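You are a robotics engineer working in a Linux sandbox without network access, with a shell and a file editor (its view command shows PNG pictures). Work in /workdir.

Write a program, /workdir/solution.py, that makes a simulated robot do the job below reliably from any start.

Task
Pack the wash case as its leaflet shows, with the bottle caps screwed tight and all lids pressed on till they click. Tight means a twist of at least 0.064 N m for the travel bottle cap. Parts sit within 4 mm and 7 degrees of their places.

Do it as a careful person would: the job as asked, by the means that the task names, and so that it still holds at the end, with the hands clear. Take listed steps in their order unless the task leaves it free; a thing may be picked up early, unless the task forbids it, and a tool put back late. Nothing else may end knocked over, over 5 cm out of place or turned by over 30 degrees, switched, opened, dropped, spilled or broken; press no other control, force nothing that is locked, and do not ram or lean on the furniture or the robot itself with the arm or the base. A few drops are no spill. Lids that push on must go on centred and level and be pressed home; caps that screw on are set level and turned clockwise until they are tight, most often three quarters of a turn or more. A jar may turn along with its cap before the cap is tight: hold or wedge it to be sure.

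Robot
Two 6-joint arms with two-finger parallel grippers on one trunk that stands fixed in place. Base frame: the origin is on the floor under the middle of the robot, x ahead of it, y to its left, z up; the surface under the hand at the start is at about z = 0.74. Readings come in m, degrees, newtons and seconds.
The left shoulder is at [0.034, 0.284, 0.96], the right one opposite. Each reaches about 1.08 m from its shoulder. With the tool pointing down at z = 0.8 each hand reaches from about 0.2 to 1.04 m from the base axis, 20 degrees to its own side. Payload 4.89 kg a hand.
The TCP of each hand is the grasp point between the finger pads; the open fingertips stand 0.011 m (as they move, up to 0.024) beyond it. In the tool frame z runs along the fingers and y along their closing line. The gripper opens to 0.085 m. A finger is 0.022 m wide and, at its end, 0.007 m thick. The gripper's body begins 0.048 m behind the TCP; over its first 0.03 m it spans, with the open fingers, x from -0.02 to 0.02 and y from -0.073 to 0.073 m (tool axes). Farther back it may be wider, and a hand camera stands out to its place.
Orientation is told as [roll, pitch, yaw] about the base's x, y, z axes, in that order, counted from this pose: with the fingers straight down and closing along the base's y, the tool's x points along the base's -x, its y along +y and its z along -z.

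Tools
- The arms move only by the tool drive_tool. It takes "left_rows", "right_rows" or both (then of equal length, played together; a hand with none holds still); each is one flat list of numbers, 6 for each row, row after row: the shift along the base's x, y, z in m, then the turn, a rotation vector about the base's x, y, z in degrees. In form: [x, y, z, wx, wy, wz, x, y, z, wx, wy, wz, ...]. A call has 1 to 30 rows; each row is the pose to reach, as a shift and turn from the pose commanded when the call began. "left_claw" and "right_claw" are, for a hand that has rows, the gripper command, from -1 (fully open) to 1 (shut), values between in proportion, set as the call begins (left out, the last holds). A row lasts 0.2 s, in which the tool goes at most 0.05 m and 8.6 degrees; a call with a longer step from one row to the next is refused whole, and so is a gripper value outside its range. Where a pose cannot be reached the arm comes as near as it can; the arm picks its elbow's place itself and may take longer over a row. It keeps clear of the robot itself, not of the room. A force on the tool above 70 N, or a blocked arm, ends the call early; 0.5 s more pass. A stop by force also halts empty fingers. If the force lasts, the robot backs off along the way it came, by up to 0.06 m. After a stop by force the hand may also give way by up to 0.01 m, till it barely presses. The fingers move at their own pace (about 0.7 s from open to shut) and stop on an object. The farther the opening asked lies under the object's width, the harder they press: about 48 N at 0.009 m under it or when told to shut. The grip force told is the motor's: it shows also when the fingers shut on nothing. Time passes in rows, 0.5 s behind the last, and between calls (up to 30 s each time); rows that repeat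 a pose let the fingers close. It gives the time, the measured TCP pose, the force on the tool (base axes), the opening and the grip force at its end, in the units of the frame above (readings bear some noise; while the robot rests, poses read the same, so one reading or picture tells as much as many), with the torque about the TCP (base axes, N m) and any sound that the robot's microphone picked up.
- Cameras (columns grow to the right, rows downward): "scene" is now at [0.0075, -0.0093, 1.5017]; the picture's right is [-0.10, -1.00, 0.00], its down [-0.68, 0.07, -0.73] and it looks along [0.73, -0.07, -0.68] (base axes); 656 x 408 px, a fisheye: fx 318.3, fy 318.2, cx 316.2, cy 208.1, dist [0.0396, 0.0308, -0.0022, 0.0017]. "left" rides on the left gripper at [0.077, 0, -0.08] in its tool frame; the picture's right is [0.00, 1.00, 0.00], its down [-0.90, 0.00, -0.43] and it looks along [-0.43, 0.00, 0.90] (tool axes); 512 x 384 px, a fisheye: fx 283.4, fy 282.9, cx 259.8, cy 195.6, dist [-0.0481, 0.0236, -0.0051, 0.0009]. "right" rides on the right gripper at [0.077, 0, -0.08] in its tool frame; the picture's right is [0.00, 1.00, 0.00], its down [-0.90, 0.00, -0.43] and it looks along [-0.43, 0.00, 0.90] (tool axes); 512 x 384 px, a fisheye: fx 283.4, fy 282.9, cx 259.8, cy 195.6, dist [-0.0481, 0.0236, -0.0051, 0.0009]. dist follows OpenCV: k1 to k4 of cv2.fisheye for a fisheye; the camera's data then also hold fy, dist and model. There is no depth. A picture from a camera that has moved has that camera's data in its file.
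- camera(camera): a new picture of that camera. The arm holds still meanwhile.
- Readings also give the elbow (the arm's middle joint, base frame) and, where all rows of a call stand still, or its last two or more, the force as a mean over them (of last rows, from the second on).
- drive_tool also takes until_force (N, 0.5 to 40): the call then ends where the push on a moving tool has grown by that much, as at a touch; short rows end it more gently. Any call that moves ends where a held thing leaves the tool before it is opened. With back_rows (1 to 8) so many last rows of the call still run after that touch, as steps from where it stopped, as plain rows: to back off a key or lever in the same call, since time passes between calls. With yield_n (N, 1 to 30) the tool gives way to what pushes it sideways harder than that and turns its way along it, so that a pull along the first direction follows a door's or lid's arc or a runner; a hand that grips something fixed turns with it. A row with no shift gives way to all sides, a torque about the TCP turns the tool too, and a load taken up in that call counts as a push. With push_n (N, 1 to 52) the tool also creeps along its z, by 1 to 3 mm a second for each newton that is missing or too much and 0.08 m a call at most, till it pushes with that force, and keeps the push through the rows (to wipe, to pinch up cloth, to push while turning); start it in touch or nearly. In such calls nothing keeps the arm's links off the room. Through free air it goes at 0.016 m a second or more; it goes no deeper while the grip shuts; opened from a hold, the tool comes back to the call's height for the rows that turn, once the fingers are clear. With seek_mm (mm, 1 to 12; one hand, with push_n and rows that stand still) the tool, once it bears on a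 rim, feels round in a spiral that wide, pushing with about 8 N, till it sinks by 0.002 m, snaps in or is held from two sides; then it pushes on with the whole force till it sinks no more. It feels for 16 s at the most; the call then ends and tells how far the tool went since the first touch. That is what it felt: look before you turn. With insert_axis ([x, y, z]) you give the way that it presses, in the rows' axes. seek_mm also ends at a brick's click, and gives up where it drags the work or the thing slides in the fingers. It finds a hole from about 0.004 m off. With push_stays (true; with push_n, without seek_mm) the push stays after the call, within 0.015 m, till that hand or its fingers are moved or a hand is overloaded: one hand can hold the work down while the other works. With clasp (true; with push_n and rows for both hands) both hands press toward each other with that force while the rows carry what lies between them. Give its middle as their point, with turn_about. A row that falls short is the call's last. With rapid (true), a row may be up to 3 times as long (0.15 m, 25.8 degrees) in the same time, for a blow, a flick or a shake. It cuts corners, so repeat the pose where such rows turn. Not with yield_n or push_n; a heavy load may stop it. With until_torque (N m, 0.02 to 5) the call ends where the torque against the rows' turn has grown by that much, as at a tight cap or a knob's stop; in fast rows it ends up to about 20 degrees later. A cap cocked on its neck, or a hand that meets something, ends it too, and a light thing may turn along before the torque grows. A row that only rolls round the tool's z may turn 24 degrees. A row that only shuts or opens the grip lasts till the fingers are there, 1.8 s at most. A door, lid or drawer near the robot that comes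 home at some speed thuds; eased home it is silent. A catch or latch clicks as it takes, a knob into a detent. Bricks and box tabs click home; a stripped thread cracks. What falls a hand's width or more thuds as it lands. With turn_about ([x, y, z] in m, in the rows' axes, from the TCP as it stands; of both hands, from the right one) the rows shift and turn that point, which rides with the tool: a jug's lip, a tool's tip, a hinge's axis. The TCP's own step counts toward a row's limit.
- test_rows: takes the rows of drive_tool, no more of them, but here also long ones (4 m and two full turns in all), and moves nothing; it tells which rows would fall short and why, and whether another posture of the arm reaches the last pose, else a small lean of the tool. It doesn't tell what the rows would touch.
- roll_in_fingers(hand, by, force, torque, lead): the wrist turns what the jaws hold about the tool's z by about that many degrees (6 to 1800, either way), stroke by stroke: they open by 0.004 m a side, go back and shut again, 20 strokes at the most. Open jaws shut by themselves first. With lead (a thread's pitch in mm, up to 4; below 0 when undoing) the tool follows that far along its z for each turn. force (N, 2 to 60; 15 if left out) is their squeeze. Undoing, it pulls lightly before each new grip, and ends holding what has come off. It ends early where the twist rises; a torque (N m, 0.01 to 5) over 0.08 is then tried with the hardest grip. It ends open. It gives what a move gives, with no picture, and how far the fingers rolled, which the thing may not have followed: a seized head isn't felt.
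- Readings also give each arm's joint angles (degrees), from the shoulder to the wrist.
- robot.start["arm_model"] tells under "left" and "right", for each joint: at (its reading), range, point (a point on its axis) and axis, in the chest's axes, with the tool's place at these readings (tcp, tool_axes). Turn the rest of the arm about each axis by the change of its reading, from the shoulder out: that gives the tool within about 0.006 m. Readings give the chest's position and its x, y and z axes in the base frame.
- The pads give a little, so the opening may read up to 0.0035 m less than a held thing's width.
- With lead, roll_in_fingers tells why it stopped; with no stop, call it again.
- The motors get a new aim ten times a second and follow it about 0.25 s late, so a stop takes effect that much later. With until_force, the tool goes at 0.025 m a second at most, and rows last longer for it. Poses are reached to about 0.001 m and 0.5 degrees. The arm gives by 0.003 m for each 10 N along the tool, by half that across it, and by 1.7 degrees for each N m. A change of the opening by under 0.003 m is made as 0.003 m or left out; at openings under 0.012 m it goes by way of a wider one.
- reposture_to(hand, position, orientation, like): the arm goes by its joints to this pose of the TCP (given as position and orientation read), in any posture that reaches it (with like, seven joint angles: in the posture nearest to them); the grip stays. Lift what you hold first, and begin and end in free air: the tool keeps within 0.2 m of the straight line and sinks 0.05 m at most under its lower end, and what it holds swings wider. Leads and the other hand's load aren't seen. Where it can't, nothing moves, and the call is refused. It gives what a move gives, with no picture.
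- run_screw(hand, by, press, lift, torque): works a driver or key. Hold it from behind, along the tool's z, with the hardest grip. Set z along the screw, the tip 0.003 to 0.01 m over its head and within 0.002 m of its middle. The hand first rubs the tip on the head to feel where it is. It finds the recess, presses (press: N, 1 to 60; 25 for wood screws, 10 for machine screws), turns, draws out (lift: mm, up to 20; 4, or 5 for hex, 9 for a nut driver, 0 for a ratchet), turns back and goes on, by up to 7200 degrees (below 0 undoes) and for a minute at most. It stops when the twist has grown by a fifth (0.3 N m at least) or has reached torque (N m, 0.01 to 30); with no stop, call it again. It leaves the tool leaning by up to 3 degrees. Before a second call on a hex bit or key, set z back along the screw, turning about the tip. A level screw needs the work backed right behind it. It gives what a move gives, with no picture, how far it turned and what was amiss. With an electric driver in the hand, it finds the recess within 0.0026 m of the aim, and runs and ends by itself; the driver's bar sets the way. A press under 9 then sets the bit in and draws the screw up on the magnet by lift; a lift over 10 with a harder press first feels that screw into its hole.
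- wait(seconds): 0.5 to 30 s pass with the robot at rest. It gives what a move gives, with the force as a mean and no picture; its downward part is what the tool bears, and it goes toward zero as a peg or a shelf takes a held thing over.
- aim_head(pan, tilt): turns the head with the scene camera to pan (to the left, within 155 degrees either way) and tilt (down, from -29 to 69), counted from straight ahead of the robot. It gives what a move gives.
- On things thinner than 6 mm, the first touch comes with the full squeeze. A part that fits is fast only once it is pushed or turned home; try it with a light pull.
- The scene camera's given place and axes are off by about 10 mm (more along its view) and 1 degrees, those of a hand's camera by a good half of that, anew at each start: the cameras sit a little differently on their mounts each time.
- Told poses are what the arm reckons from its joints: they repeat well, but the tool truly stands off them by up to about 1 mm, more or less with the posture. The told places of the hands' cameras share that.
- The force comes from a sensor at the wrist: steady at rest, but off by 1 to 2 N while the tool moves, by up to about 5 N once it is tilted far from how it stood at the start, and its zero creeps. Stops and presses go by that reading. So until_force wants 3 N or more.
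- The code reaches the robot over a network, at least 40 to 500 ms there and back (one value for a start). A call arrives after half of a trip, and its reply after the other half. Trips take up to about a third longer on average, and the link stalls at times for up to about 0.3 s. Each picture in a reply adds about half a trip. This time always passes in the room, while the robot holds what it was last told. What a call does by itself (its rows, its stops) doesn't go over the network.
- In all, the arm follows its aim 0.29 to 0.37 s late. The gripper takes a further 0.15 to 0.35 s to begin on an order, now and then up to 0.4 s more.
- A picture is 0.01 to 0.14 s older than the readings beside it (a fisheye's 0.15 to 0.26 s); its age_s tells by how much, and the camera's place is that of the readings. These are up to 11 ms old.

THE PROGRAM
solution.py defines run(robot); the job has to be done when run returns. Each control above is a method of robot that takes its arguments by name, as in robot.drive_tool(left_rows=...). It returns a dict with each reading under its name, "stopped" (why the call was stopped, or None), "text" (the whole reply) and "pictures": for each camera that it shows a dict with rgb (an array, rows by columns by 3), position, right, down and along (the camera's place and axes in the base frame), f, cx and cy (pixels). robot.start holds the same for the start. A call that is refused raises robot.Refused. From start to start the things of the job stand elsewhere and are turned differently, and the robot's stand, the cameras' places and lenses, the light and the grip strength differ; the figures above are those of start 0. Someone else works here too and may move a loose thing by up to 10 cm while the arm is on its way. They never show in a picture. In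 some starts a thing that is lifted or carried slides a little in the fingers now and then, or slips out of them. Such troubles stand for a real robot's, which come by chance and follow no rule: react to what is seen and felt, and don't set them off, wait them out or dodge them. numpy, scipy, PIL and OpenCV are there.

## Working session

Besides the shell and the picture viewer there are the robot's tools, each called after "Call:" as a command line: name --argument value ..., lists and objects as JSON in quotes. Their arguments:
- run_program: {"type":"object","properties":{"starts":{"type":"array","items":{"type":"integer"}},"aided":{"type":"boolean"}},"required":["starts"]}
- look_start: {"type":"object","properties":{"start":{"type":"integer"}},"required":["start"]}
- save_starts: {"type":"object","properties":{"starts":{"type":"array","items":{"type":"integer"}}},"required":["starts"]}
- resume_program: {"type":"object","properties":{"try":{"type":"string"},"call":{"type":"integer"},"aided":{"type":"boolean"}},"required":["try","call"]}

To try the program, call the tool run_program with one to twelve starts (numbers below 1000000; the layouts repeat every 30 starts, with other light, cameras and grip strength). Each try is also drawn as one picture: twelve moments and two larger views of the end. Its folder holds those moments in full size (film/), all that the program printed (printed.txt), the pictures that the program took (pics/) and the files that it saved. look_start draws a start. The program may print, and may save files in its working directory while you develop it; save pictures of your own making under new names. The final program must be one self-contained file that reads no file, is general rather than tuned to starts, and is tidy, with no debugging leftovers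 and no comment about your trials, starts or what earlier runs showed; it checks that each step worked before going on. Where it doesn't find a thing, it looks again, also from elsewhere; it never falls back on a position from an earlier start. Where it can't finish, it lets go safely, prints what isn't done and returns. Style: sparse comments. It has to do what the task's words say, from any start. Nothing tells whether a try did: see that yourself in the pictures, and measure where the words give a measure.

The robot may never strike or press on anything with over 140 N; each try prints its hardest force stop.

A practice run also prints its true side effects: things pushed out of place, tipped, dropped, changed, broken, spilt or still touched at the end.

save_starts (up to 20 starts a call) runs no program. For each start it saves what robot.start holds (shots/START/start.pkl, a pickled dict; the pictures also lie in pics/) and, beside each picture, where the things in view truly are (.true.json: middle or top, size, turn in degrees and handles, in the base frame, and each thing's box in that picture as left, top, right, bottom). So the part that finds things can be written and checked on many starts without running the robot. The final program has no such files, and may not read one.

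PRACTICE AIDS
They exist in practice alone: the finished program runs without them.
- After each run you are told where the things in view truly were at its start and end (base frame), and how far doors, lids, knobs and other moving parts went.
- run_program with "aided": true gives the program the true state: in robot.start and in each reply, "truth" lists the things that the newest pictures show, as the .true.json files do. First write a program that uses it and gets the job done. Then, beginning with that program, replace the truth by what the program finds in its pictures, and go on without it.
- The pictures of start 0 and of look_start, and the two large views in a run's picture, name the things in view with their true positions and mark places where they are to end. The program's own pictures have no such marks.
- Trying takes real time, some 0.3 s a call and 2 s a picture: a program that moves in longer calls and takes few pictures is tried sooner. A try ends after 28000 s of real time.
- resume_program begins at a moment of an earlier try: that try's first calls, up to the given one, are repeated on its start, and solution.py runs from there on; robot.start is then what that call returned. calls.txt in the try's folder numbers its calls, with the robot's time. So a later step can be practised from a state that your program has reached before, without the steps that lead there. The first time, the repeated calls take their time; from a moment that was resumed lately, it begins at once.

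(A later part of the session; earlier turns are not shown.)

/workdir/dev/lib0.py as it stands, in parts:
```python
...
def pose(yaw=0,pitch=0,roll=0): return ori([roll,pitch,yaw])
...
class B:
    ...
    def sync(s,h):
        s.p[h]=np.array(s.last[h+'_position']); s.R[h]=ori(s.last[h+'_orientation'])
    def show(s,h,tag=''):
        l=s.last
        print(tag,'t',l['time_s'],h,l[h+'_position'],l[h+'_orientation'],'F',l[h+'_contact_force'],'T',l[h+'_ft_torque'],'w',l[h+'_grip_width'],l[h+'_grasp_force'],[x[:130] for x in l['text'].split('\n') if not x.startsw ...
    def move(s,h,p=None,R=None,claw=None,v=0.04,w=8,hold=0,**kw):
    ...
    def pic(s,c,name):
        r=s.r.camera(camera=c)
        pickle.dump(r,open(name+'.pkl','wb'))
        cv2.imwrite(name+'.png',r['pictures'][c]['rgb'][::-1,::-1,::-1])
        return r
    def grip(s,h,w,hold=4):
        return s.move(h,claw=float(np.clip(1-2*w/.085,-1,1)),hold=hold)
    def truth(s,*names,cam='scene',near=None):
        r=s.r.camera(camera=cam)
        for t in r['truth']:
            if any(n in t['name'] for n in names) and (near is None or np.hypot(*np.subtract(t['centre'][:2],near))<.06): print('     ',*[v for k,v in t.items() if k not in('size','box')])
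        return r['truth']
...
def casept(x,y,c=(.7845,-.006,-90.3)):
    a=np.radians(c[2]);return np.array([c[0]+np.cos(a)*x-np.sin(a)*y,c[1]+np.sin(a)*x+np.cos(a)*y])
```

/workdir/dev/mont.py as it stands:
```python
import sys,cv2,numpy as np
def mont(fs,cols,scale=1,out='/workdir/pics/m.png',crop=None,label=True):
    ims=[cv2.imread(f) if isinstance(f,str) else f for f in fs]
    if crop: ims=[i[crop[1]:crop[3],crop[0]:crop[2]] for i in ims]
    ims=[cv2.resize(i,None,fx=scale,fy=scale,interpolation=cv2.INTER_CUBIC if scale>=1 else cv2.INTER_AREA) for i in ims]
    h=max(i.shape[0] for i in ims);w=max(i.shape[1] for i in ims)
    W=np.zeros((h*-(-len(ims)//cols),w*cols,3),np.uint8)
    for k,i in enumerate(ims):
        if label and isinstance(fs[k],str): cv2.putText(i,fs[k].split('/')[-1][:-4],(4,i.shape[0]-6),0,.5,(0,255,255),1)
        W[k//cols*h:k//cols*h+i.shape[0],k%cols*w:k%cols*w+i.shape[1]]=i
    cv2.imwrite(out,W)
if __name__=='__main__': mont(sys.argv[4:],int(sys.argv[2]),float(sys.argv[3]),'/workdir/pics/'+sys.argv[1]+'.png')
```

View /workdir/pics/lay.png

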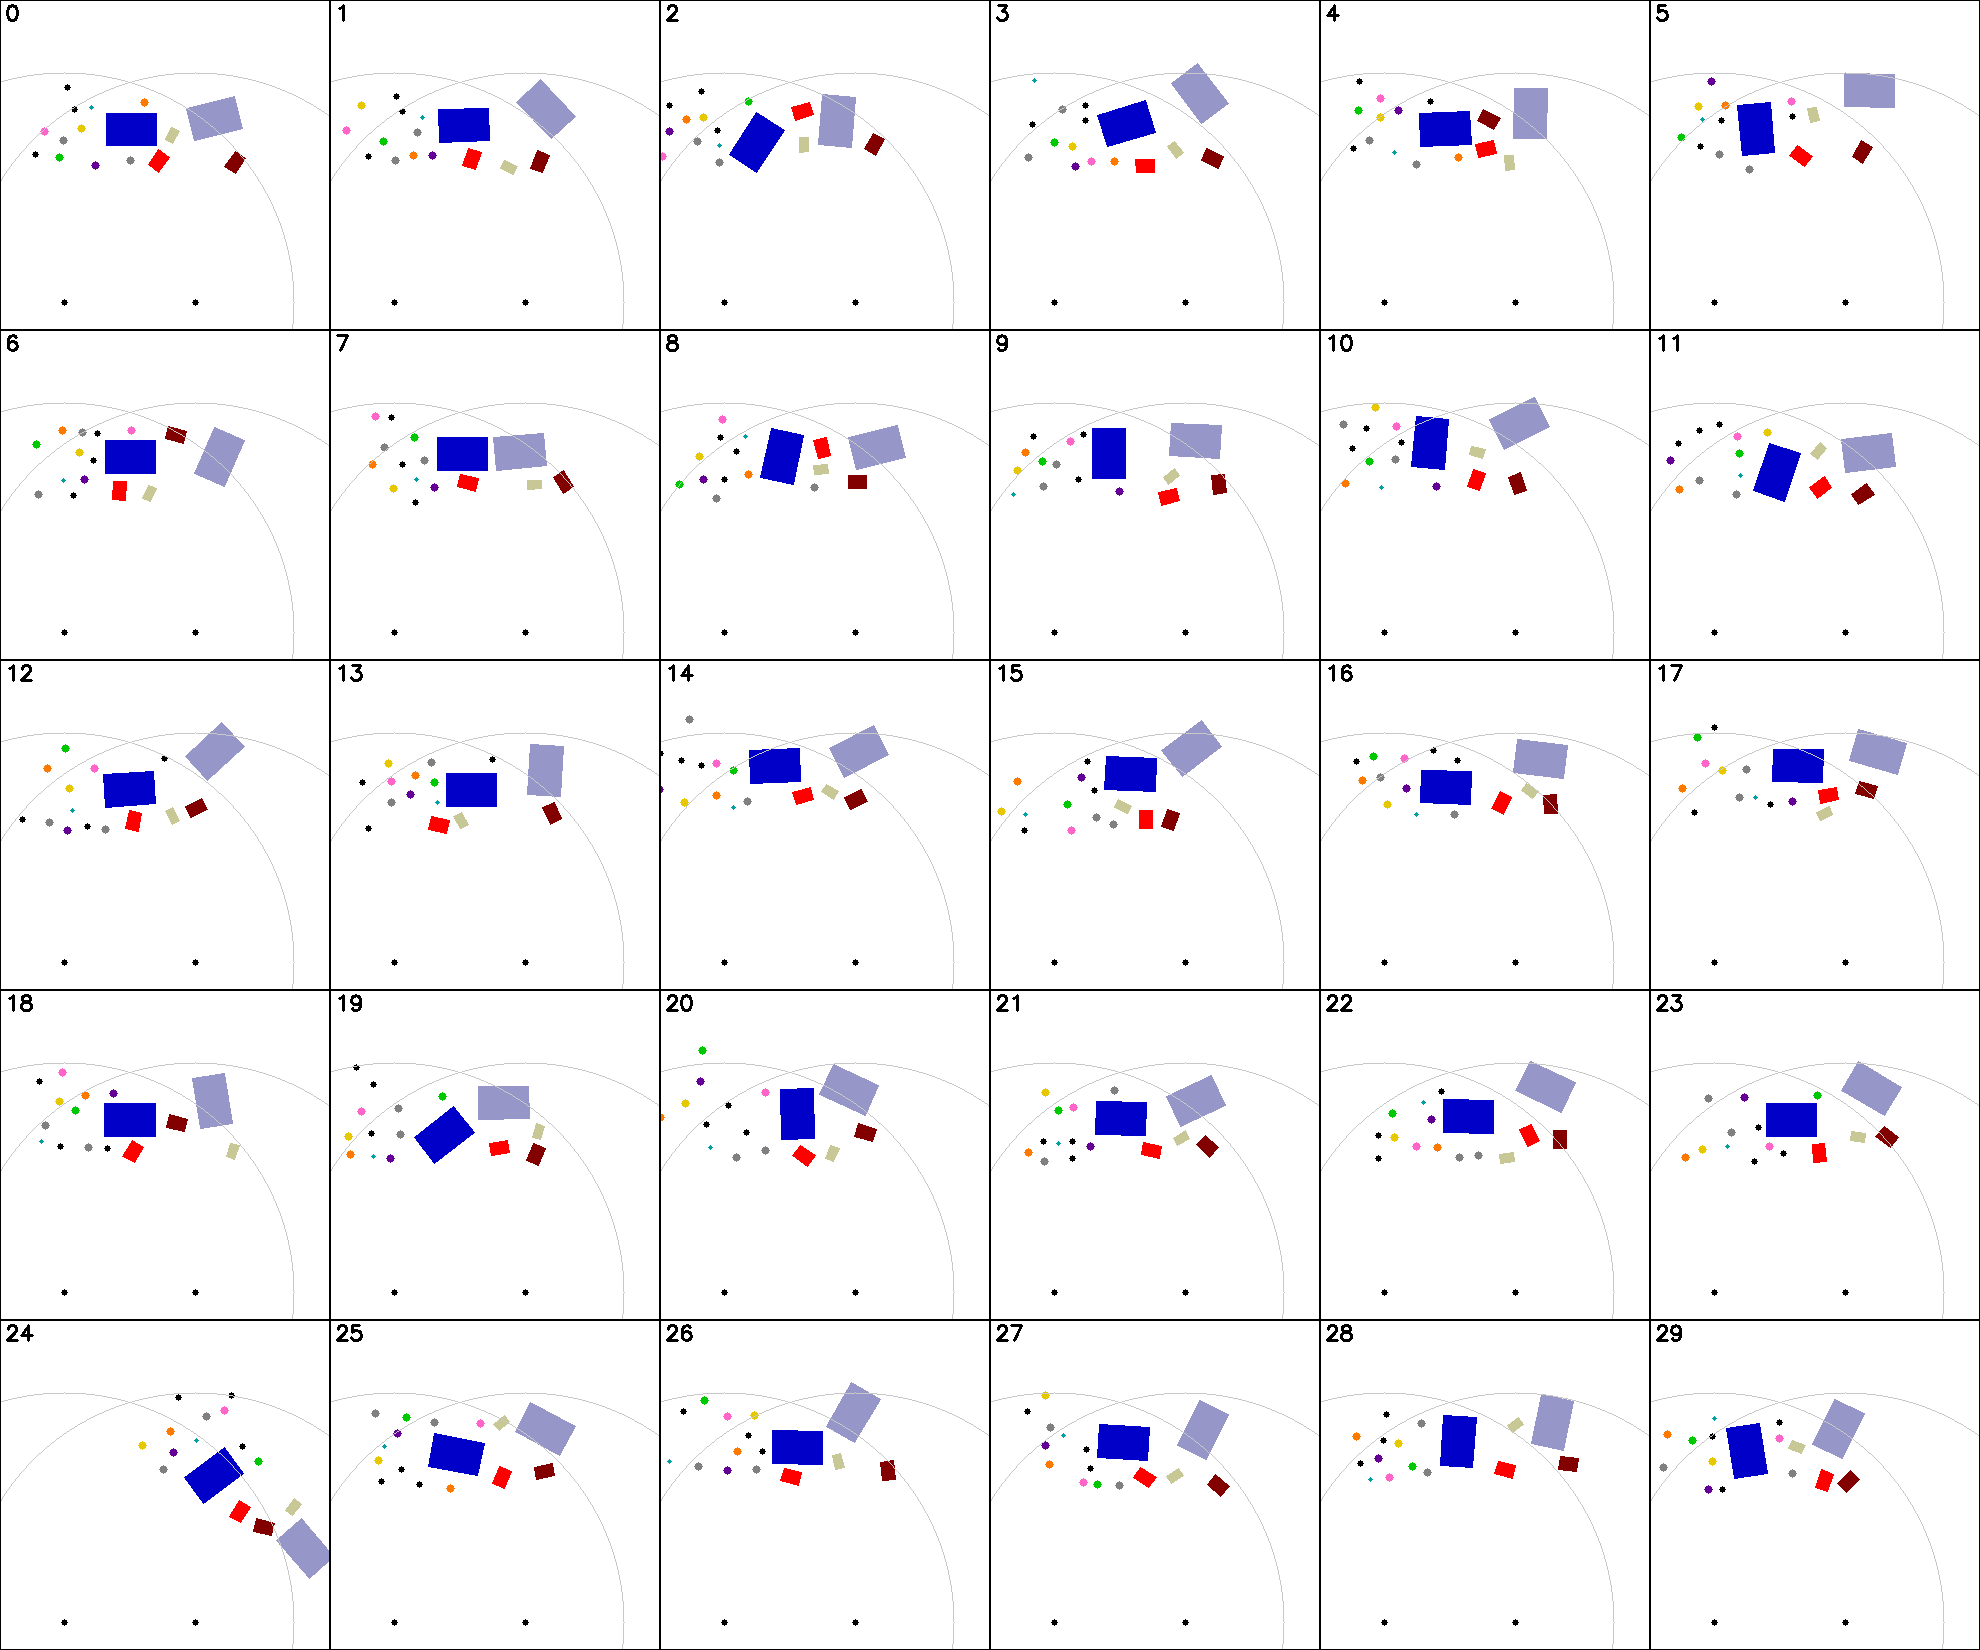

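```bash
cd /workdir; ls runs/009_start0; python3 dev/mont.py m 2 1.6 runs/009_start0/g0.png runs/009_start0/g1.png runs/009_start0/g2.png runs/009_start0/g3.png; cat dev/e6.py
```

```text
a10.pkl
a10.png
a20.pkl
a20.png
calls.txt
film
film.png
g0.pkl
g0.png
g1.pkl
g1.png
g2.pkl
g2.png
g3.pkl
g3.png
pics
printed.txt
solution.py
def Rz(a): return Rot.from_euler('z',a,degrees=True).as_matrix()
def run(robot):
    b=B(robot);h='left'
    T=lambda:b.truth('cap','conditioner','wash case',cam=h,near=(.81,-.03))
    b.grip(h,.044);T()
    for F in (10,20,20):
        b.sync(h)
        b.move(h,[.819,-.035,.86],pose(-20));b.move(h,[.819,-.035,.8475],pose(120),hold=2);b.show(h)
        b.grip(h,.022);b.show(h,'grip')
        b.move(h,hold=4,push_n=F);b.show(h,'push');T()
        for i in range(4):
            b.move(h,R=Rz(-60)@b.R[h],push_n=F,w=8,until_torque=.2);b.show(h,'turn');T()
        b.pic(h,'a%d'%F)
        b.grip(h,.042);b.show(h,'open');T()
    b.sync(h)
    b.move(h,[.8,0,.95],pose(0));b.move(h,[.6,0.1,1.0],pose(90))
    for k,w in enumerate((.085,.042,0)):
        b.grip(h,w)
        b.move('right',[.6,-.07,1.10],pose(90,-65),hold=2);b.pic('right','g%d'%k);print(b.last['left_position'],b.last['left_orientation'],b.last['left_grip_width'])
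    b.grip(h,.042);b.move(h,[.6,0.1,1.0],pose(0),hold=2);b.pic('right','g3');print(b.last['left_position'],b.last['left_orientation'],b.last['left_grip_width'])
```

View /workdir/pics/m.png

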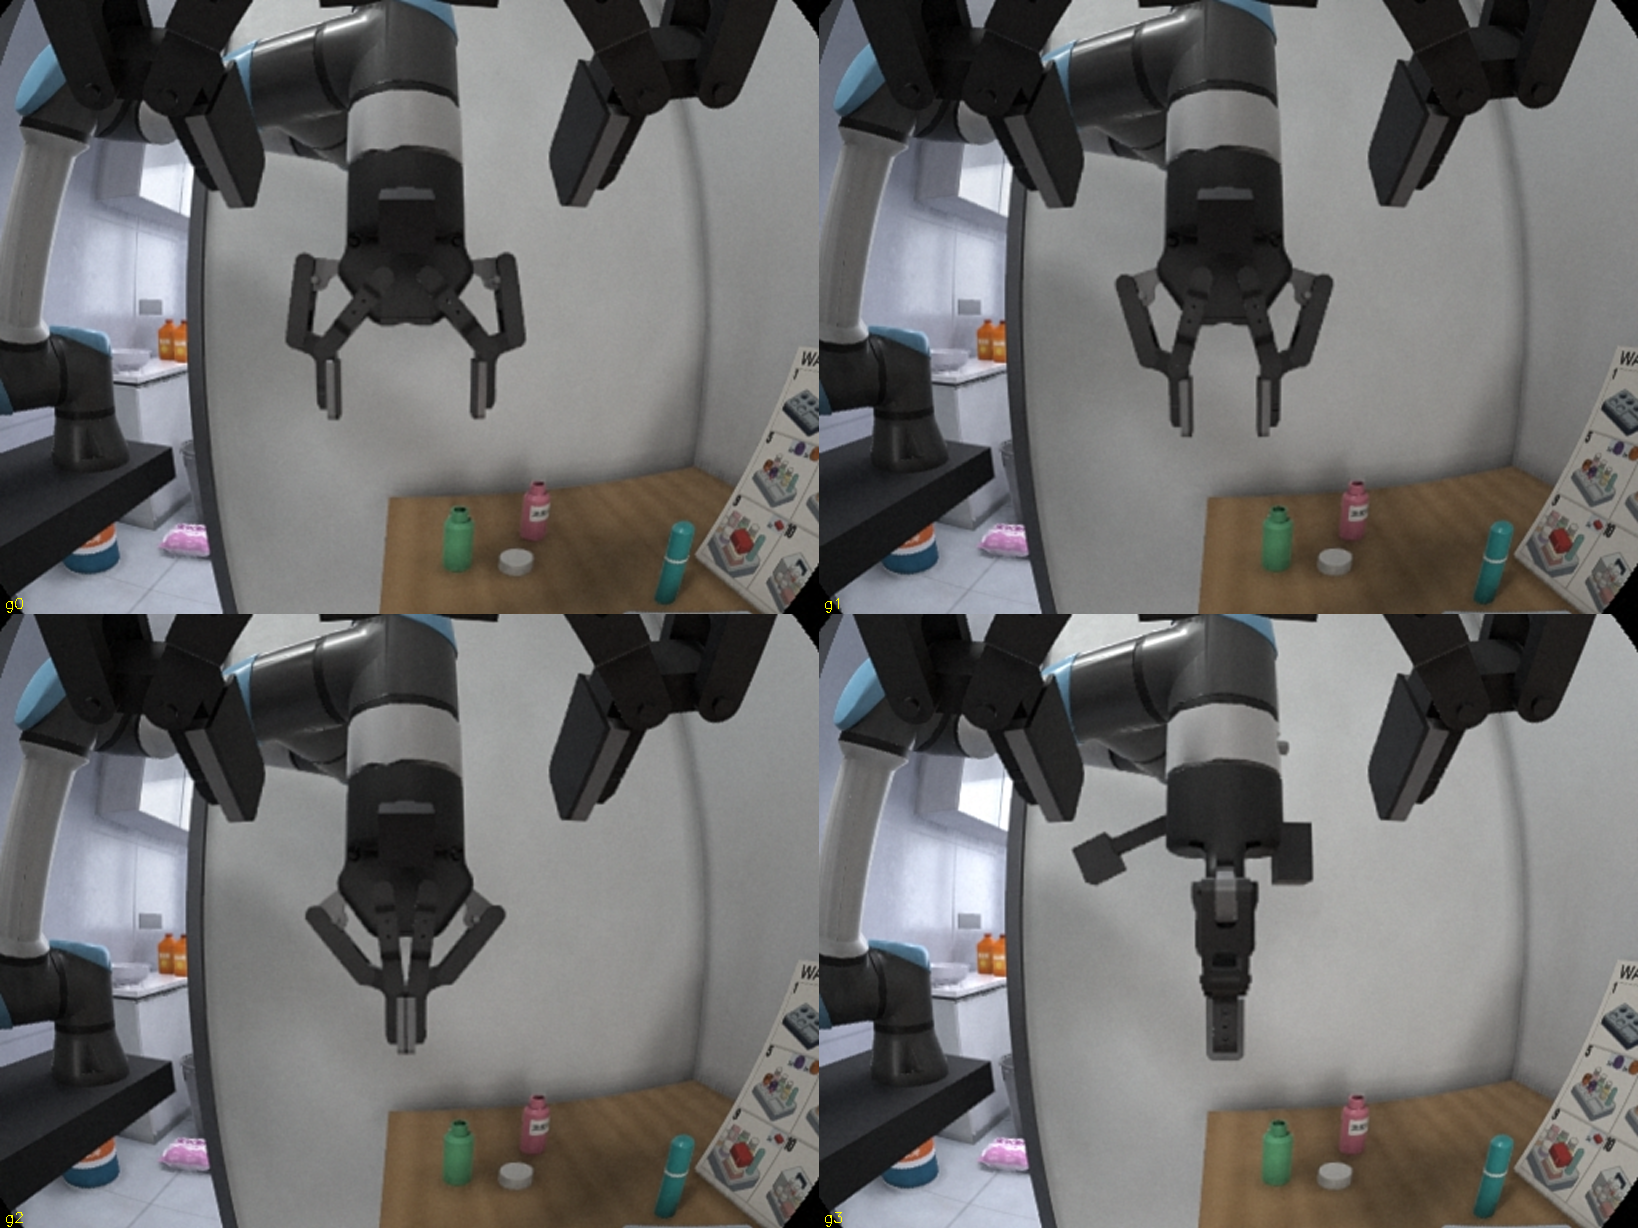

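```bash
cd /workdir; cat > dev/lib1.py <<'EOF'
def tip(w): return .011+np.sqrt(.0575**2-(w/2-.0055)**2)-.044
def Rz(a): return Rot.from_euler('z',a,degrees=True).as_matrix()
def pick(b,h,xy,ztip,w,R,sq=.005,op=.02):
    b.sync(h);b.move(h,[*b.p[h][:2],.93]);b.move(h,[*xy,.93],R,claw=float(np.clip(1-2*(w+op)/.085,-1,1)));b.sync(h)
    p=np.r_[xy,ztip]-R[:,2]*tip(w)
    b.move(h,p+[0,0,.03],R);b.move(h,p,R,v=.015,hold=1);b.grip(h,w-sq);b.show(h,'gripped')
    b.move(h,[*p[:2],.94],R,v=.03);b.show(h,'lifted')
    return p-np.r_[xy,.74]
def touch(b,h,p,R,F=5,up=.012,dn=.006):
    b.sync(h);b.move(h,p+[0,0,up],R,hold=1);b.sync(h);b.move(h,p+[0,0,up],R)
    b.move(h,p-[0,0,dn],R,v=.002,until_force=F);b.show(h,'touch dz %.1f'%((b.p[h][2]-p[2])*1e3))
    return b.p[h][2]-p[2]
def over(b,h,p,R):
    b.sync(h);b.move(h,[*b.p[h][:2],.94]);b.move(h,[*p[:2],.94],R)
def leave(b,h,w):
    b.grip(h,w);b.sync(h);b.move(h,[*b.p[h][:2],.94],v=.03)
EOF
cat > dev/e9.py <<'EOF'
def run(robot):
    b=B(robot);h='left'
    T=lambda *n:b.truth(*n,'wash case',cam=h)
    b.move('right',[.5,-.45,1.0])
    o=pick(b,h,(.881,.166),.803,.026,pose(0))
    p=np.r_[casept(79.4e-3,32.4e-3),.748]+o;over(b,h,p,pose(-90));touch(b,h,p,pose(-90),up=.034);T('tube')
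    leave(b,h,.036);T('tube')
    o=pick(b,h,(.629,.149),.752,.042,pose(0))
    p=np.r_[casept(-19.1e-3,-31.1e-3),.766]+o;over(b,h,p,pose(0))
    for d in (.003,.002,.001,0):touch(b,h,p+[d,0,0],pose(0));T('night')
    leave(b,h,.048);T('night')
    o=pick(b,h,(.651,-.002),.744,.042,pose(0));T('pot lid')
    p=np.r_[casept(-19.1e-3,-31.1e-3),.786]+o;over(b,h,p,pose(0))
    for d in (.003,.002,.001,0,-.001,-.002,-.003,0):touch(b,h,p+[d,0,0],pose(0));T('night','pot lid')
    for F in (8,12,16,20,25,30,35,40):
        b.move(h,hold=4,push_n=F);b.show(h,'push %d'%F);T('night','pot lid')
    leave(b,h,.048);T('night','pot lid')
    b.pic(h,'a0')
EOF
cat dev/lib0.py dev/lib1.py dev/e9.py > solution.py
```

```text
(no output)
```

Call:
run_program --starts '[0]' --aided true

```text
start 0: the program ran to its end; ended at 126 s after 104 calls; force stops 0; side effects: none; picture: runs/012_start0/film.png
truly, at the start (base frame, m): wash case middle [0.785, -0.006, 0.757], turned -90.0 degrees; shampoo bottle middle [0.778, 0.37, 0.781], turned 18.0 degrees; shower gel bottle middle [0.663, 0.305, 0.781], turned 177.0 degrees; conditioner bottle middle [0.791, 0.211, 0.781], turned -25.0 degrees; day cream pot middle [0.904, -0.062, 0.754], turned 149.0 degrees; night cream pot middle [0.629, 0.149, 0.754], turned 4.0 degrees; toothbrush tube middle [0.881, 0.166, 0.789], turned 10.0 degrees; travel soap dish middle [0.648, -0.125, 0.749], turned -36.0 degrees; guest soap middle [0.759, -0.184, 0.752], turned -28.0 degrees; travel bottle cap middle [0.87, 0.24, 0.75], turned 54.0 degrees; travel bottle cap middle [0.677, 0.41, 0.75], turned -146.0 degrees; travel bottle cap middle [0.966, 0.27, 0.75], turned -97.0 degrees; cream pot lid middle [0.651, -0.002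, 0.748], turned 0.0 degrees; cream pot lid middle [0.735, 0.291, 0.748], turned -94.0 degrees; soap dish lid middle [0.641, -0.458, 0.751], turned 145.0 degrees; wash case lid middle [0.831, -0.367, 0.797], turned 104.0 degrees
truly, at the end (base frame, m): wash case middle [0.784, -0.006, 0.757], turned -90.0 degrees; shampoo bottle middle [0.778, 0.37, 0.781], turned 18.0 degrees; shower gel bottle middle [0.663, 0.305, 0.781], turned 177.0 degrees; conditioner bottle middle [0.791, 0.211, 0.781], turned -25.0 degrees; day cream pot middle [0.904, -0.062, 0.754], turned 149.0 degrees; night cream pot middle [0.754, 0.013, 0.779], turned 8.0 degrees; toothbrush tube middle [0.816, -0.084, 0.794], turned -79.0 degrees; travel soap dish middle [0.648, -0.125, 0.749], turned -36.0 degrees; guest soap middle [0.759, -0.184, 0.752], turned -28.0 degrees; travel bottle cap middle [0.87, 0.24, 0.75], turned 54.0 degrees; travel bottle cap middle [0.677, 0.41, 0.75], turned -146.0 degrees; travel bottle cap middle [0.966, 0.27, 0.75], turned -97.0 degrees; cream pot lid middle [0.754, 0.013, 0.796], turned 3.0 degrees; cream pot lid middle [0.735, 0.291, 0.748], turned -94.0 degrees; soap dish lid middle [0.641, -0.458, 0.751], turned 145.0 degrees; wash case lid middle [0.831, -0.367, 0.797], turned 104.0 degrees
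4 left [0.7548, 0.0129, 0.8069] [0.0, -0.3, -0.1] F [-1.8, 1.7, 19.8] T [0.03, 0.07, 0.01] w 0.042 19.8 []
      wash case [0.783, -0.005, 0.757] -90.0 0 [0.74, 0.774]
      night cream pot [0.753, 0.013, 0.779] 5.0 0 [0.765, 0.793]
      cream pot lid [0.754, 0.013, 0.796] 1.0 0 [0.788, 0.804]
      cream pot lid [0.735, 0.291, 0.748] -94.0 0 [0.74, 0.756]
      wash case lid [0.831, -0.367, 0.797] 104.0 0 [0.74, 0.854]
push 25 t 116.2 left [0.7548, 0.0129, 0.8068] [0.0, -0.3, -0.1] F [-3.1, 2.3, 23.8] T [0.04, 0.11, 0.01] w 0.042 19.9 []
      wash case [0.783, -0.005, 0.757] -90.0 0 [0.74, 0.774]
      night cream pot [0.753, 0.013, 0.779] 6.0 0 [0.765, 0.793]
      cream pot lid [0.754, 0.013, 0.796] 1.0 0 [0.788, 0.804]
      cream pot lid [0.735, 0.291, 0.748] -94.0 0 [0.74, 0.756]
      wash case lid [0.831, -0.367, 0.797] 104.0 0 [0.74, 0.854]
push 30 t 118.0 left [0.7549, 0.0129, 0.8066] [-0.1, -0.4, -0.2] F [-5.1, 1.1, 31.1] T [0.07, 0.15, 0.0] w 0.042 19.8 []
      wash case [0.783, -0.005, 0.757] -90.0 0 [0.74, 0.774]
      night cream pot [0.753, 0.013, 0.779] 5.0 0 [0.765, 0.793]
      cream pot lid [0.754, 0.013, 0.796] 1.0 0 [0.788, 0.804]
      cream pot lid [0.735, 0.291, 0.748] -94.0 0 [0.74, 0.756]
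      wash case lid [0.831, -0.367, 0.797] 104.0 0 [0.74, 0.854]
push 35 t 119.7 left [0.7545, 0.0127, 0.7961] [0.0, -0.2, -0.1] F [-4.4, 0.2, 30.0] T [0.15, 0.23, 0.01] w 0.0417 20.0 []
      wash case [0.783, -0.005, 0.757] -90.0 0 [0.74, 0.774]
      night cream pot [0.753, 0.013, 0.779] 7.0 0 [0.765, 0.793]
      cream pot lid [0.753, 0.013, 0.796] 3.0 0 [0.788, 0.804]
      cream pot lid [0.735, 0.291, 0.748] -94.0 0 [0.74, 0.756]
      wash case lid [0.831, -0.367, 0.797] 104.0 0 [0.74, 0.854]
push 40 t 121.5 left [0.7545, 0.0127, 0.796] [0.0, -0.2, -0.1] F [-7.0, 1.6, 39.5] T [0.2, 0.33, -0.01] w 0.0417 20.1 []
      wash case [0.783, -0.005, 0.757] -90.0 0 [0.74, 0.774]
      night cream pot [0.753, 0.013, 0.779] 7.0 0 [0.765, 0.793]
      cream pot lid [0.753, 0.013, 0.796] 3.0 0 [0.788, 0.804]
      cream pot lid [0.735, 0.291, 0.748] -94.0 0 [0.74, 0.756]
      wash case lid [0.831, -0.367, 0.797] 104.0 0 [0.74, 0.854]
      wash case [0.784, -0.006, 0.757] -90.0 0 [0.74, 0.774]
      night cream pot [0.754, 0.013, 0.779] 8.0 0 [0.765, 0.793]
      cream pot lid [0.754, 0.013, 0.796] 3.0 0 [0.788, 0.804]
      cream pot lid [0.735, 0.291, 0.748] -94.0 0 [0.74, 0.756]
      wash case lid [0.831, -0.367, 0.797] 104.0 0 [0.74, 0.854]
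```

```bash
cd /workdir; grep -v "case lid\|0.735, 0.291" runs/012_start0/printed.txt | cut -c1-260 | head -90; tail -30 runs/012_start0/calls.txt | cut -c1-200
```

```text
gripped t 10.2 left [0.8806, 0.1661, 0.8267] [-0.1, -0.3, 0.0] F [0.5, -0.3, 0.4] T [0.01, 0.06, 0.0] w 0.0255 18.2 []
lifted t 11.7 left [0.881, 0.1663, 0.9392] [0.0, -0.3, 0.0] F [-0.1, -0.4, -1.1] T [0.05, -0.03, -0.02] w 0.0255 18.6 []
touch dz -3.2 t 22.4 left [0.8167, -0.085, 0.8318] [0.1, 0.0, -89.9] F [0.0, -0.2, 3.8] T [0.07, 0.09, 0.0] w 0.0255 18.0 []
      wash case [0.785, -0.006, 0.757] -90.0 0 [0.74, 0.774]
      toothbrush tube [0.817, -0.085, 0.794] -80.0 1 [0.745, 0.843]
      wash case [0.785, -0.006, 0.757] -90.0 0 [0.74, 0.774]
      toothbrush tube [0.817, -0.084, 0.794] -80.0 0 [0.745, 0.843]
gripped t 35.1 left [0.6292, 0.1492, 0.7749] [-0.1, -0.1, -0.1] F [0.0, 0.0, 0.8] T [-0.01, 0.0, -0.01] w 0.042 20.6 []
lifted t 37.0 left [0.6291, 0.1491, 0.9398] [0.0, 0.0, -0.1] F [0.3, -0.2, 0.0] T [0.01, 0.04, -0.01] w 0.042 20.4 []
touch dz 6.7 t 43.9 left [0.7563, 0.0134, 0.8071] [0.1, 0.0, -0.1] F [0.5, 0.3, -0.4] T [-0.04, 0.06, -0.02] w 0.042 20.6 ["stopped in row 6 (left hand): the force on the tool changed by as much as was asked; the commanded pose now lies on the row's line"]
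      wash case [0.786, -0.006, 0.757] -90.0 0 [0.74, 0.774]
      night cream pot [0.755, 0.014, 0.786] 4.0 2 [0.771, 0.801]
touch dz -0.7 t 48.7 left [0.7556, 0.0135, 0.7997] [-0.4, 0.1, 0.4] F [-0.4, -0.4, 1.0] T [0.04, -0.05, -0.01] w 0.042 20.3 ["stopped in row 10 (left hand): the force on the tool changed by as much as was asked; the commanded pose now lies on the row's lin"]
      wash case [0.786, -0.006, 0.757] -90.0 0 [0.74, 0.774]
      night cream pot [0.755, 0.014, 0.779] 5.0 0 [0.765, 0.793]
touch dz 6.2 t 52.6 left [0.7544, 0.0131, 0.8066] [0.1, 0.1, -0.1] F [-0.3, -0.5, -1.1] T [0.05, -0.06, -0.01] w 0.042 21.0 ["stopped in row 7 (left hand): the force on the tool changed by as much as was asked; the commanded pose now lies on the row's line"]
      wash case [0.785, -0.006, 0.757] -90.0 0 [0.74, 0.774]
      night cream pot [0.753, 0.013, 0.786] 4.0 2 [0.771, 0.801]
touch dz -0.9 t 57.3 left [0.7537, 0.0129, 0.7995] [0.1, 0.0, -0.1] F [-0.2, 0.0, 1.0] T [0.01, -0.02, -0.02] w 0.042 20.6 ["stopped in row 10 (left hand): the force on the tool changed by as much as was asked; the commanded pose now lies on the row's lin"]
      wash case [0.784, -0.005, 0.757] -90.0 0 [0.74, 0.774]
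      night cream pot [0.753, 0.013, 0.779] 4.0 0 [0.765, 0.793]
      wash case [0.784, -0.005, 0.757] -90.0 0 [0.74, 0.774]
      night cream pot [0.753, 0.013, 0.779] 4.0 0 [0.765, 0.793]
gripped t 68.2 left [0.6515, -0.0018, 0.766] [0.0, 0.3, -0.1] F [0.6, -0.1, 0.4] T [0.01, 0.07, -0.02] w 0.042 20.0 []
lifted t 70.1 left [0.6509, -0.0017, 0.9399] [0.0, 0.3, -0.1] F [0.5, -0.1, -0.5] T [0.02, 0.06, -0.05] w 0.042 19.6 []
      wash case [0.784, -0.005, 0.757] -90.0 0 [0.74, 0.774]
      cream pot lid [0.65, -0.001, 0.922] 0.0 0 [0.914, 0.93]
touch dz 4.3 t 76.8 left [0.7572, 0.0132, 0.8167] [0.0, 0.0, -0.1] F [0.1, -0.3, 1.0] T [0.02, 0.0, -0.01] w 0.042 19.6 ["stopped in row 8 (left hand): the force on the tool changed by as much as was asked; the commanded pose now lies on the row's line"]
      wash case [0.784, -0.005, 0.757] -90.0 0 [0.74, 0.774]
      night cream pot [0.753, 0.013, 0.779] 5.0 0 [0.765, 0.793]
      cream pot lid [0.757, 0.013, 0.799] 0.0 10 [0.788, 0.81]
touch dz 1.9 t 81.2 left [0.755, 0.0131, 0.8143] [0.0, 0.0, -0.1] F [-0.4, -0.7, 1.1] T [0.08, -0.02, -0.02] w 0.042 19.8 ["stopped in row 9 (left hand): the force on the tool changed by as much as was asked; the commanded pose now lies on the row's line"]
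      wash case [0.784, -0.005, 0.757] -90.0 0 [0.74, 0.774]
      night cream pot [0.754, 0.013, 0.779] 5.0 1 [0.765, 0.794]
      cream pot lid [0.754, 0.013, 0.797] 0.0 1 [0.788, 0.805]
touch dz 1.6 t 85.6 left [0.7548, 0.0136, 0.814] [0.0, 0.0, -0.1] F [-0.4, -0.3, 1.3] T [0.02, 0.03, 0.0] w 0.042 19.7 ["stopped in row 9 (left hand): the force on the tool changed by as much as was asked; the commanded pose now lies on the row's line"]
      wash case [0.784, -0.005, 0.757] -90.0 0 [0.74, 0.774]
      night cream pot [0.754, 0.014, 0.779] 4.0 1 [0.765, 0.793]
      cream pot lid [0.754, 0.014, 0.796] 0.0 1 [0.788, 0.805]
touch dz 1.3 t 90.1 left [0.7529, 0.013, 0.8137] [0.0, 0.0, 0.4] F [0.8, -0.7, 1.5] T [0.08, 0.08, -0.01] w 0.042 19.8 ["stopped in row 9 (left hand): the force on the tool changed by as much as was asked; the commanded pose now lies on the row's line"]
      wash case [0.784, -0.005, 0.757] -90.0 0 [0.74, 0.774]
      night cream pot [0.753, 0.013, 0.779] 3.0 0 [0.765, 0.793]
      cream pot lid [0.752, 0.013, 0.796] 1.0 0 [0.788, 0.804]
touch dz 1.3 t 94.5 left [0.7521, 0.0139, 0.8137] [0.0, 0.0, -0.1] F [0.3, -0.1, 1.5] T [-0.03, 0.08, -0.02] w 0.042 19.3 ["stopped in row 9 (left hand): the force on the tool changed by as much as was asked; the commanded pose now lies on the row's line"]
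      wash case [0.784, -0.005, 0.757] -90.0 0 [0.74, 0.774]
      night cream pot [0.752, 0.014, 0.779] 4.0 0 [0.765, 0.793]
      cream pot lid [0.752, 0.014, 0.796] 0.0 0 [0.788, 0.804]
touch dz 1.5 t 98.9 left [0.7516, 0.0136, 0.8139] [0.0, 0.0, -0.1] F [0.7, -0.4, 1.1] T [0.02, 0.01, -0.01] w 0.042 19.7 ["stopped in row 9 (left hand): the force on the tool changed by as much as was asked; the commanded pose now lies on the row's line"]
      wash case [0.783, -0.005, 0.757] -90.0 0 [0.74, 0.774]
      night cream pot [0.751, 0.014, 0.779] 4.0 0 [0.765, 0.793]
      cream pot lid [0.751, 0.014, 0.796] 0.0 0 [0.788, 0.804]
touch dz 3.7 t 103.1 left [0.7505, 0.0136, 0.8161] [0.0, 0.0, -0.1] F [-0.2, -0.2, 1.1] T [0.02, -0.05, -0.02] w 0.042 19.5 ["stopped in row 8 (left hand): the force on the tool changed by as much as was asked; the commanded pose now lies on the row's line"]
      wash case [0.783, -0.005, 0.757] -90.0 0 [0.74, 0.774]
      night cream pot [0.752, 0.014, 0.779] 5.0 0 [0.765, 0.793]
      cream pot lid [0.75, 0.014, 0.799] 0.0 7 [0.788, 0.809]
touch dz 3.4 t 107.3 left [0.7549, 0.0134, 0.8158] [0.0, 0.0, -0.1] F [0.4, -0.2, 0.4] T [0.02, 0.04, 0.0] w 0.042 19.9 ["stopped in row 8 (left hand): the force on the tool changed by as much as was asked; the commanded pose now lies on the row's line"]
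      wash case [0.783, -0.005, 0.757] -90.0 0 [0.74, 0.774]
      night cream pot [0.752, 0.014, 0.779] 5.0 0 [0.765, 0.793]
      cream pot lid [0.755, 0.014, 0.799] 0.0 8 [0.788, 0.81]
push 8 t 109.0 left [0.7542, 0.0132, 0.8128] [0.0, -0.1, -0.1] F [-1.0, 0.4, 7.8] T [0.01, 0.01, 0.0] w 0.042 20.1 []
      wash case [0.783, -0.005, 0.757] -90.0 0 [0.74, 0.774]
      night cream pot [0.753, 0.014, 0.779] 5.0 0 [0.765, 0.793]
      cream pot lid [0.754, 0.013, 0.796] 0.0 1 [0.788, 0.804]
push 12 t 110.8 left [0.7543, 0.0129, 0.8126] [-0.1, -0.1, -0.1] F [-2.3, 0.8, 11.2] T [0.0, 0.03, 0.01] w 0.042 20.6 []
      wash case [0.783, -0.005, 0.757] -90.0 0 [0.74, 0.774]
      night cream pot [0.753, 0.013, 0.779] 5.0 0 [0.765, 0.793]
      cream pot lid [0.754, 0.013, 0.796] 0.0 0 [0.788, 0.804]
push 16 t 112.6 left [0.7545, 0.013, 0.8092] [-0.1, -0.2, -0.1] F [0.0, 0.3, 12.9] T [0.03, 0.04, 0.0] w 0.042 20.2 []
      wash case [0.783, -0.005, 0.757] -90.0 0 [0.74, 0.774]
      night cream pot [0.753, 0.013, 0.779] 5.0 0 [0.765, 0.793]
      cream pot lid [0.754, 0.013, 0.796] 1.0 0 [0.788, 0.804]
push 20 t 114.4 left [0.7548, 0.0129, 0.8069] [0.0, -0.3, -0.1] F [-1.8, 1.7, 19.8] T [0.03, 0.07, 0.01] w 0.042 19.8 []
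      wash case [0.783, -0.005, 0.757] -90.0 0 [0.74, 0.774]
      night cream pot [0.753, 0.013, 0.779] 5.0 0 [0.765, 0.793]
      cream pot lid [0.754, 0.013, 0.796] 1.0 0 [0.788, 0.804]
push 25 t 116.2 left [0.7548, 0.0129, 0.8068] [0.0, -0.3, -0.1] F [-3.1, 2.3, 23.8] T [0.04, 0.11, 0.01] w 0.042 19.9 []
      wash case [0.783, -0.005, 0.757] -90.0 0 [0.74, 0.774]
      night cream pot [0.753, 0.013, 0.779] 6.0 0 [0.765, 0.793]
      cream pot lid [0.754, 0.013, 0.796] 1.0 0 [0.788, 0.804]
push 30 t 118.0 left [0.7549, 0.0129, 0.8066] [-0.1, -0.4, -0.2] F [-5.1, 1.1, 31.1] T [0.07, 0.15, 0.0] w 0.042 19.8 []
      wash case [0.783, -0.005, 0.757] -90.0 0 [0.74, 0.774]
      night cream pot [0.753, 0.013, 0.779] 5.0 0 [0.765, 0.793]
      cream pot lid [0.754, 0.013, 0.796] 1.0 0 [0.788, 0.804]
push 35 t 119.7 left [0.7545, 0.0127, 0.7961] [0.0, -0.2, -0.1] F [-4.4, 0.2, 30.0] T [0.15, 0.23, 0.01] w 0.0417 20.0 []
      wash case [0.783, -0.005, 0.757] -90.0 0 [0.74, 0.774]
      night cream pot [0.753, 0.013, 0.779] 7.0 0 [0.765, 0.793]
      cream pot lid [0.753, 0.013, 0.796] 3.0 0 [0.788, 0.804]
push 40 t 121.5 left [0.7545, 0.0127, 0.796] [0.0, -0.2, -0.1] F [-7.0, 1.6, 39.5] T [0.2, 0.33, -0.01] w 0.0417 20.1 []
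      wash case [0.783, -0.005, 0.757] -90.0 0 [0.74, 0.774]
      night cream pot [0.753, 0.013, 0.779] 7.0 0 [0.765, 0.793]
75 98.9 s drive_tool
76 99.0 s camera
77 100.1 s drive_tool
78 100.9 s drive_tool
79 103.1 s drive_tool
80 103.1 s camera
81 104.2 s drive_tool
82 105.1 s drive_tool
83 107.3 s drive_tool
84 107.3 s camera
85 109.0 s drive_tool
86 109.1 s camera
87 110.8 s drive_tool
88 110.9 s camera
89 112.6 s drive_tool
90 112.7 s camera
91 114.4 s drive_tool
92 114.5 s camera
93 116.2 s drive_tool
94 116.3 s camera
95 118.0 s drive_tool
96 118.0 s camera
97 119.7 s drive_tool
98 119.8 s camera
99 121.5 s drive_tool
100 121.6 s camera
101 124.5 s drive_tool
102 126.2 s drive_tool
103 126.3 s camera
104 126.4 s camera
```

```bash
cd /workdir; sed -i 's/x\[:130\] for x in/x[:60] for x in/' dev/lib0.py; cat > dev/e10.py <<'EOF'
def press(b,h,xy,ztop,R,T,Fs=(5,10,15,20,25,30,35,40,45),w=0.0):
    b.sync(h);b.move(h,[*b.p[h][:2],.94]);b.move(h,[*xy,.94],R,claw=1-2*w/.085)
    touch(b,h,np.r_[xy,ztop+tip(w)],R,up=.006)
    for F in Fs:
        b.move(h,hold=4,push_n=F);b.show(h,'push %d'%F);T()
    b.sync(h);b.move(h,[*xy,.94]);T()
def run(robot):
    b=B(robot);h='left'
    def T(*n):
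        r=robot.camera(camera=h)
        for t in r['truth']:
            if t['name'] in n and np.hypot(t['centre'][0]-.785,t['centre'][1])<.15: print('     ',*[v for k,v in t.items() if k not in('size','box')])
    press(b,h,(.754,.013),.804,pose(0),lambda:T('cream pot lid'))
    b.move(h,[.5,.3,1.0]);h='right'
    c=(.784,-.0055,-90.)
    o=pick(b,h,(.648,-.125),.7515,.074,pose(54),op=.011,sq=.006)
    p=np.r_[casept(54.1e-3,-31.1e-3,c),.765]+o;over(b,h,p,pose(0));T('travel soap dish','wash case')
    for d in (.002,.001,0):touch(b,h,p+[d,0,0],pose(0));T('travel soap dish','wash case')
    leave(b,h,.078);T('travel soap dish','wash case','cream pot lid','night cream pot')
    b.pic(h,'a0')
    o=pick(b,h,(.759,-.184),.757,.062,pose(62),op=.02,sq=.003)
    p=np.r_[casept(54.1e-3,-31.1e-3,c),.768]+o;over(b,h,p,pose(0));T('guest soap')
    touch(b,h,p,pose(0));T('travel soap dish','guest soap')
    leave(b,h,.066);T('travel soap dish','guest soap')
    b.pic(h,'a1')
    o=pick(b,h,(.641,-.458),.753,.080,pose(55),op=.005,sq=.006)
    p=np.r_[casept(54.1e-3,-31.1e-3,c),.778]+o;over(b,h,p,pose(0));T('soap dish lid')
    for d in (.003,.002,.001,0):touch(b,h,p+[d,0,0],pose(0));T('travel soap dish','soap dish lid')
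    leave(b,h,.085);T('travel soap dish','soap dish lid')
    b.pic(h,'a2')
    press(b,h,p[:2]-o[:2],.800,pose(0),lambda:T('soap dish lid'))
    b.pic(h,'a3')
EOF
cat dev/lib0.py dev/lib1.py dev/e10.py > solution.py
```

```text
(no output)
```

Call:
resume_program --try "runs/012_start0" --call 102 --aided true

```text
start 0: the program ran to its end; ended at 267 s after 123 calls; force stops 0; side effects: none; picture: runs/013_start0/film.png
truly, at the start (base frame, m): wash case middle [0.785, -0.006, 0.757], turned -90.0 degrees; shampoo bottle middle [0.778, 0.37, 0.781], turned 18.0 degrees; shower gel bottle middle [0.663, 0.305, 0.781], turned 177.0 degrees; conditioner bottle middle [0.791, 0.211, 0.781], turned -25.0 degrees; day cream pot middle [0.904, -0.062, 0.754], turned 149.0 degrees; night cream pot middle [0.629, 0.149, 0.754], turned 4.0 degrees; toothbrush tube middle [0.881, 0.166, 0.789], turned 10.0 degrees; travel soap dish middle [0.648, -0.125, 0.749], turned -36.0 degrees; guest soap middle [0.759, -0.184, 0.752], turned -28.0 degrees; travel bottle cap middle [0.87, 0.24, 0.75], turned 54.0 degrees; travel bottle cap middle [0.677, 0.41, 0.75], turned -146.0 degrees; travel bottle cap middle [0.966, 0.27, 0.75], turned -97.0 degrees; cream pot lid middle [0.651, -0.002, 0.748], turned 0.0 degrees; cream pot lid middle [0.735, 0.291, 0.748], turned -94.0 degrees; soap dish lid middle [0.641, -0.458, 0.751], turned 145.0 degrees; wash case lid middle [0.831, -0.367, 0.797], turned 104.0 degrees
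truly, at the end (base frame, m): wash case middle [0.784, -0.006, 0.757], turned -90.0 degrees; shampoo bottle middle [0.778, 0.37, 0.781], turned 18.0 degrees; shower gel bottle middle [0.663, 0.305, 0.781], turned 177.0 degrees; conditioner bottle middle [0.791, 0.211, 0.781], turned -25.0 degrees; day cream pot middle [0.904, -0.062, 0.754], turned 149.0 degrees; night cream pot middle [0.754, 0.014, 0.779], turned 7.0 degrees; toothbrush tube middle [0.817, -0.084, 0.794], turned -79.0 degrees; travel soap dish middle [0.753, -0.06, 0.775], turned -90.0 degrees; guest soap middle [0.754, -0.06, 0.783], turned -90.0 degrees; travel bottle cap middle [0.87, 0.24, 0.75], turned 54.0 degrees; travel bottle cap middle [0.677, 0.41, 0.75], turned -146.0 degrees; travel bottle cap middle [0.966, 0.27, 0.75], turned -97.0 degrees; cream pot lid middle [0.754, 0.014, 0.795], turned 3.0 degrees; cream pot lid middle [0.735, 0.291, 0.748], turned -94.0 degrees; soap dish lid middle [0.753, -0.06, 0.789], turned 90.0 degrees; wash case lid middle [0.831, -0.367, 0.797], turned 104.0 degrees
 soap dish [0.753, -0.06, 0.775] -90.0 0 [0.766, 0.785]
      soap dish lid [0.755, -0.059, 0.796] 90.0 0 [0.785, 0.808]
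touch dz 7.1 t 238.5 right [0.7533, -0.0598, 0.8111] [-0.3, -0.1, 0.0] F [0.5, 0.7, 1.1] T [-0.13, 0.08, 0.02] w 0.0801 23.6 ['stopped in row 6 (right hand): the force on the tool changed']
      travel soap dish [0.753, -0.06, 0.775] -90.0 0 [0.766, 0.785]
      soap dish lid [0.753, -0.06, 0.796] 90.0 0 [0.785, 0.807]
      travel soap dish [0.753, -0.06, 0.775] -90.0 0 [0.766, 0.785]
      soap dish lid [0.752, -0.06, 0.79] 90.0 0 [0.779, 0.801]
touch dz 1.4 t 249.1 right [0.7531, -0.0595, 0.8256] [-0.2, 0.1, 0.0] F [0.2, 0.2, 1.3] T [-0.02, 0.04, 0.03] w 0.0 37.6 ['stopped in row 6 (right hand): the force on the tool changed']
push 5 t 250.8 right [0.7532, -0.0594, 0.8254] [-0.2, 0.0, 0.0] F [-0.1, 0.2, 4.8] T [-0.05, 0.05, 0.02] w 0.0 37.7 []
      soap dish lid [0.753, -0.06, 0.79] 90.0 0 [0.779, 0.801]
push 10 t 252.5 right [0.7537, -0.0591, 0.8252] [-0.2, 0.0, 0.0] F [-1.2, -0.6, 10.3] T [-0.01, 0.04, 0.02] w 0.0 38.1 []
      soap dish lid [0.753, -0.06, 0.79] 90.0 0 [0.779, 0.801]
push 15 t 254.3 right [0.7539, -0.059, 0.825] [-0.2, -0.1, 0.0] F [-3.0, -1.4, 16.2] T [-0.07, 0.14, 0.02] w 0.0 38.2 []
      soap dish lid [0.754, -0.06, 0.79] 90.0 0 [0.779, 0.801]
push 20 t 256.1 right [0.754, -0.0589, 0.8249] [-0.2, -0.2, 0.0] F [-1.9, -1.1, 19.7] T [-0.13, 0.12, 0.03] w 0.0 38.1 []
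      soap dish lid [0.754, -0.06, 0.79] 90.0 0 [0.779, 0.801]
push 25 t 257.9 right [0.7539, -0.0591, 0.8237] [-0.2, -0.2, 0.0] F [-4.2, -2.7, 23.8] T [-0.05, 0.04, 0.03] w 0.0 38.2 ['heard: snap']
      soap dish lid [0.753, -0.06, 0.789] 90.0 0 [0.778, 0.8]
push 30 t 259.6 right [0.7542, -0.0589, 0.8236] [-0.2, -0.3, 0.0] F [-4.5, -3.0, 29.3] T [-0.06, 0.12, 0.03] w 0.0 37.5 []
      soap dish lid [0.754, -0.059, 0.789] 90.0 0 [0.778, 0.8]
push 35 t 261.4 right [0.7544, -0.0589, 0.8236] [0.0, -0.3, 0.0] F [-4.8, -1.0, 34.7] T [-0.04, 0.17, 0.0] w 0.0 38.1 []
      soap dish lid [0.754, -0.059, 0.789] 90.0 0 [0.778, 0.8]
push 40 t 263.2 right [0.7546, -0.0588, 0.8235] [0.0, -0.3, -0.1] F [-7.1, -1.5, 40.0] T [-0.07, 0.18, -0.05] w 0.0 38.4 []
      soap dish lid [0.754, -0.059, 0.789] 90.0 0 [0.778, 0.8]
push 45 t 265.0 right [0.7546, -0.0588, 0.8235] [0.0, -0.3, -0.1] F [-8.3, -2.1, 44.3] T [-0.08, 0.23, -0.05] w 0.0 37.9 []
      soap dish lid [0.754, -0.059, 0.789] 90.0 0 [0.778, 0.8]
      soap dish lid [0.753, -0.06, 0.789] 90.0 0 [0.778, 0.8]
```

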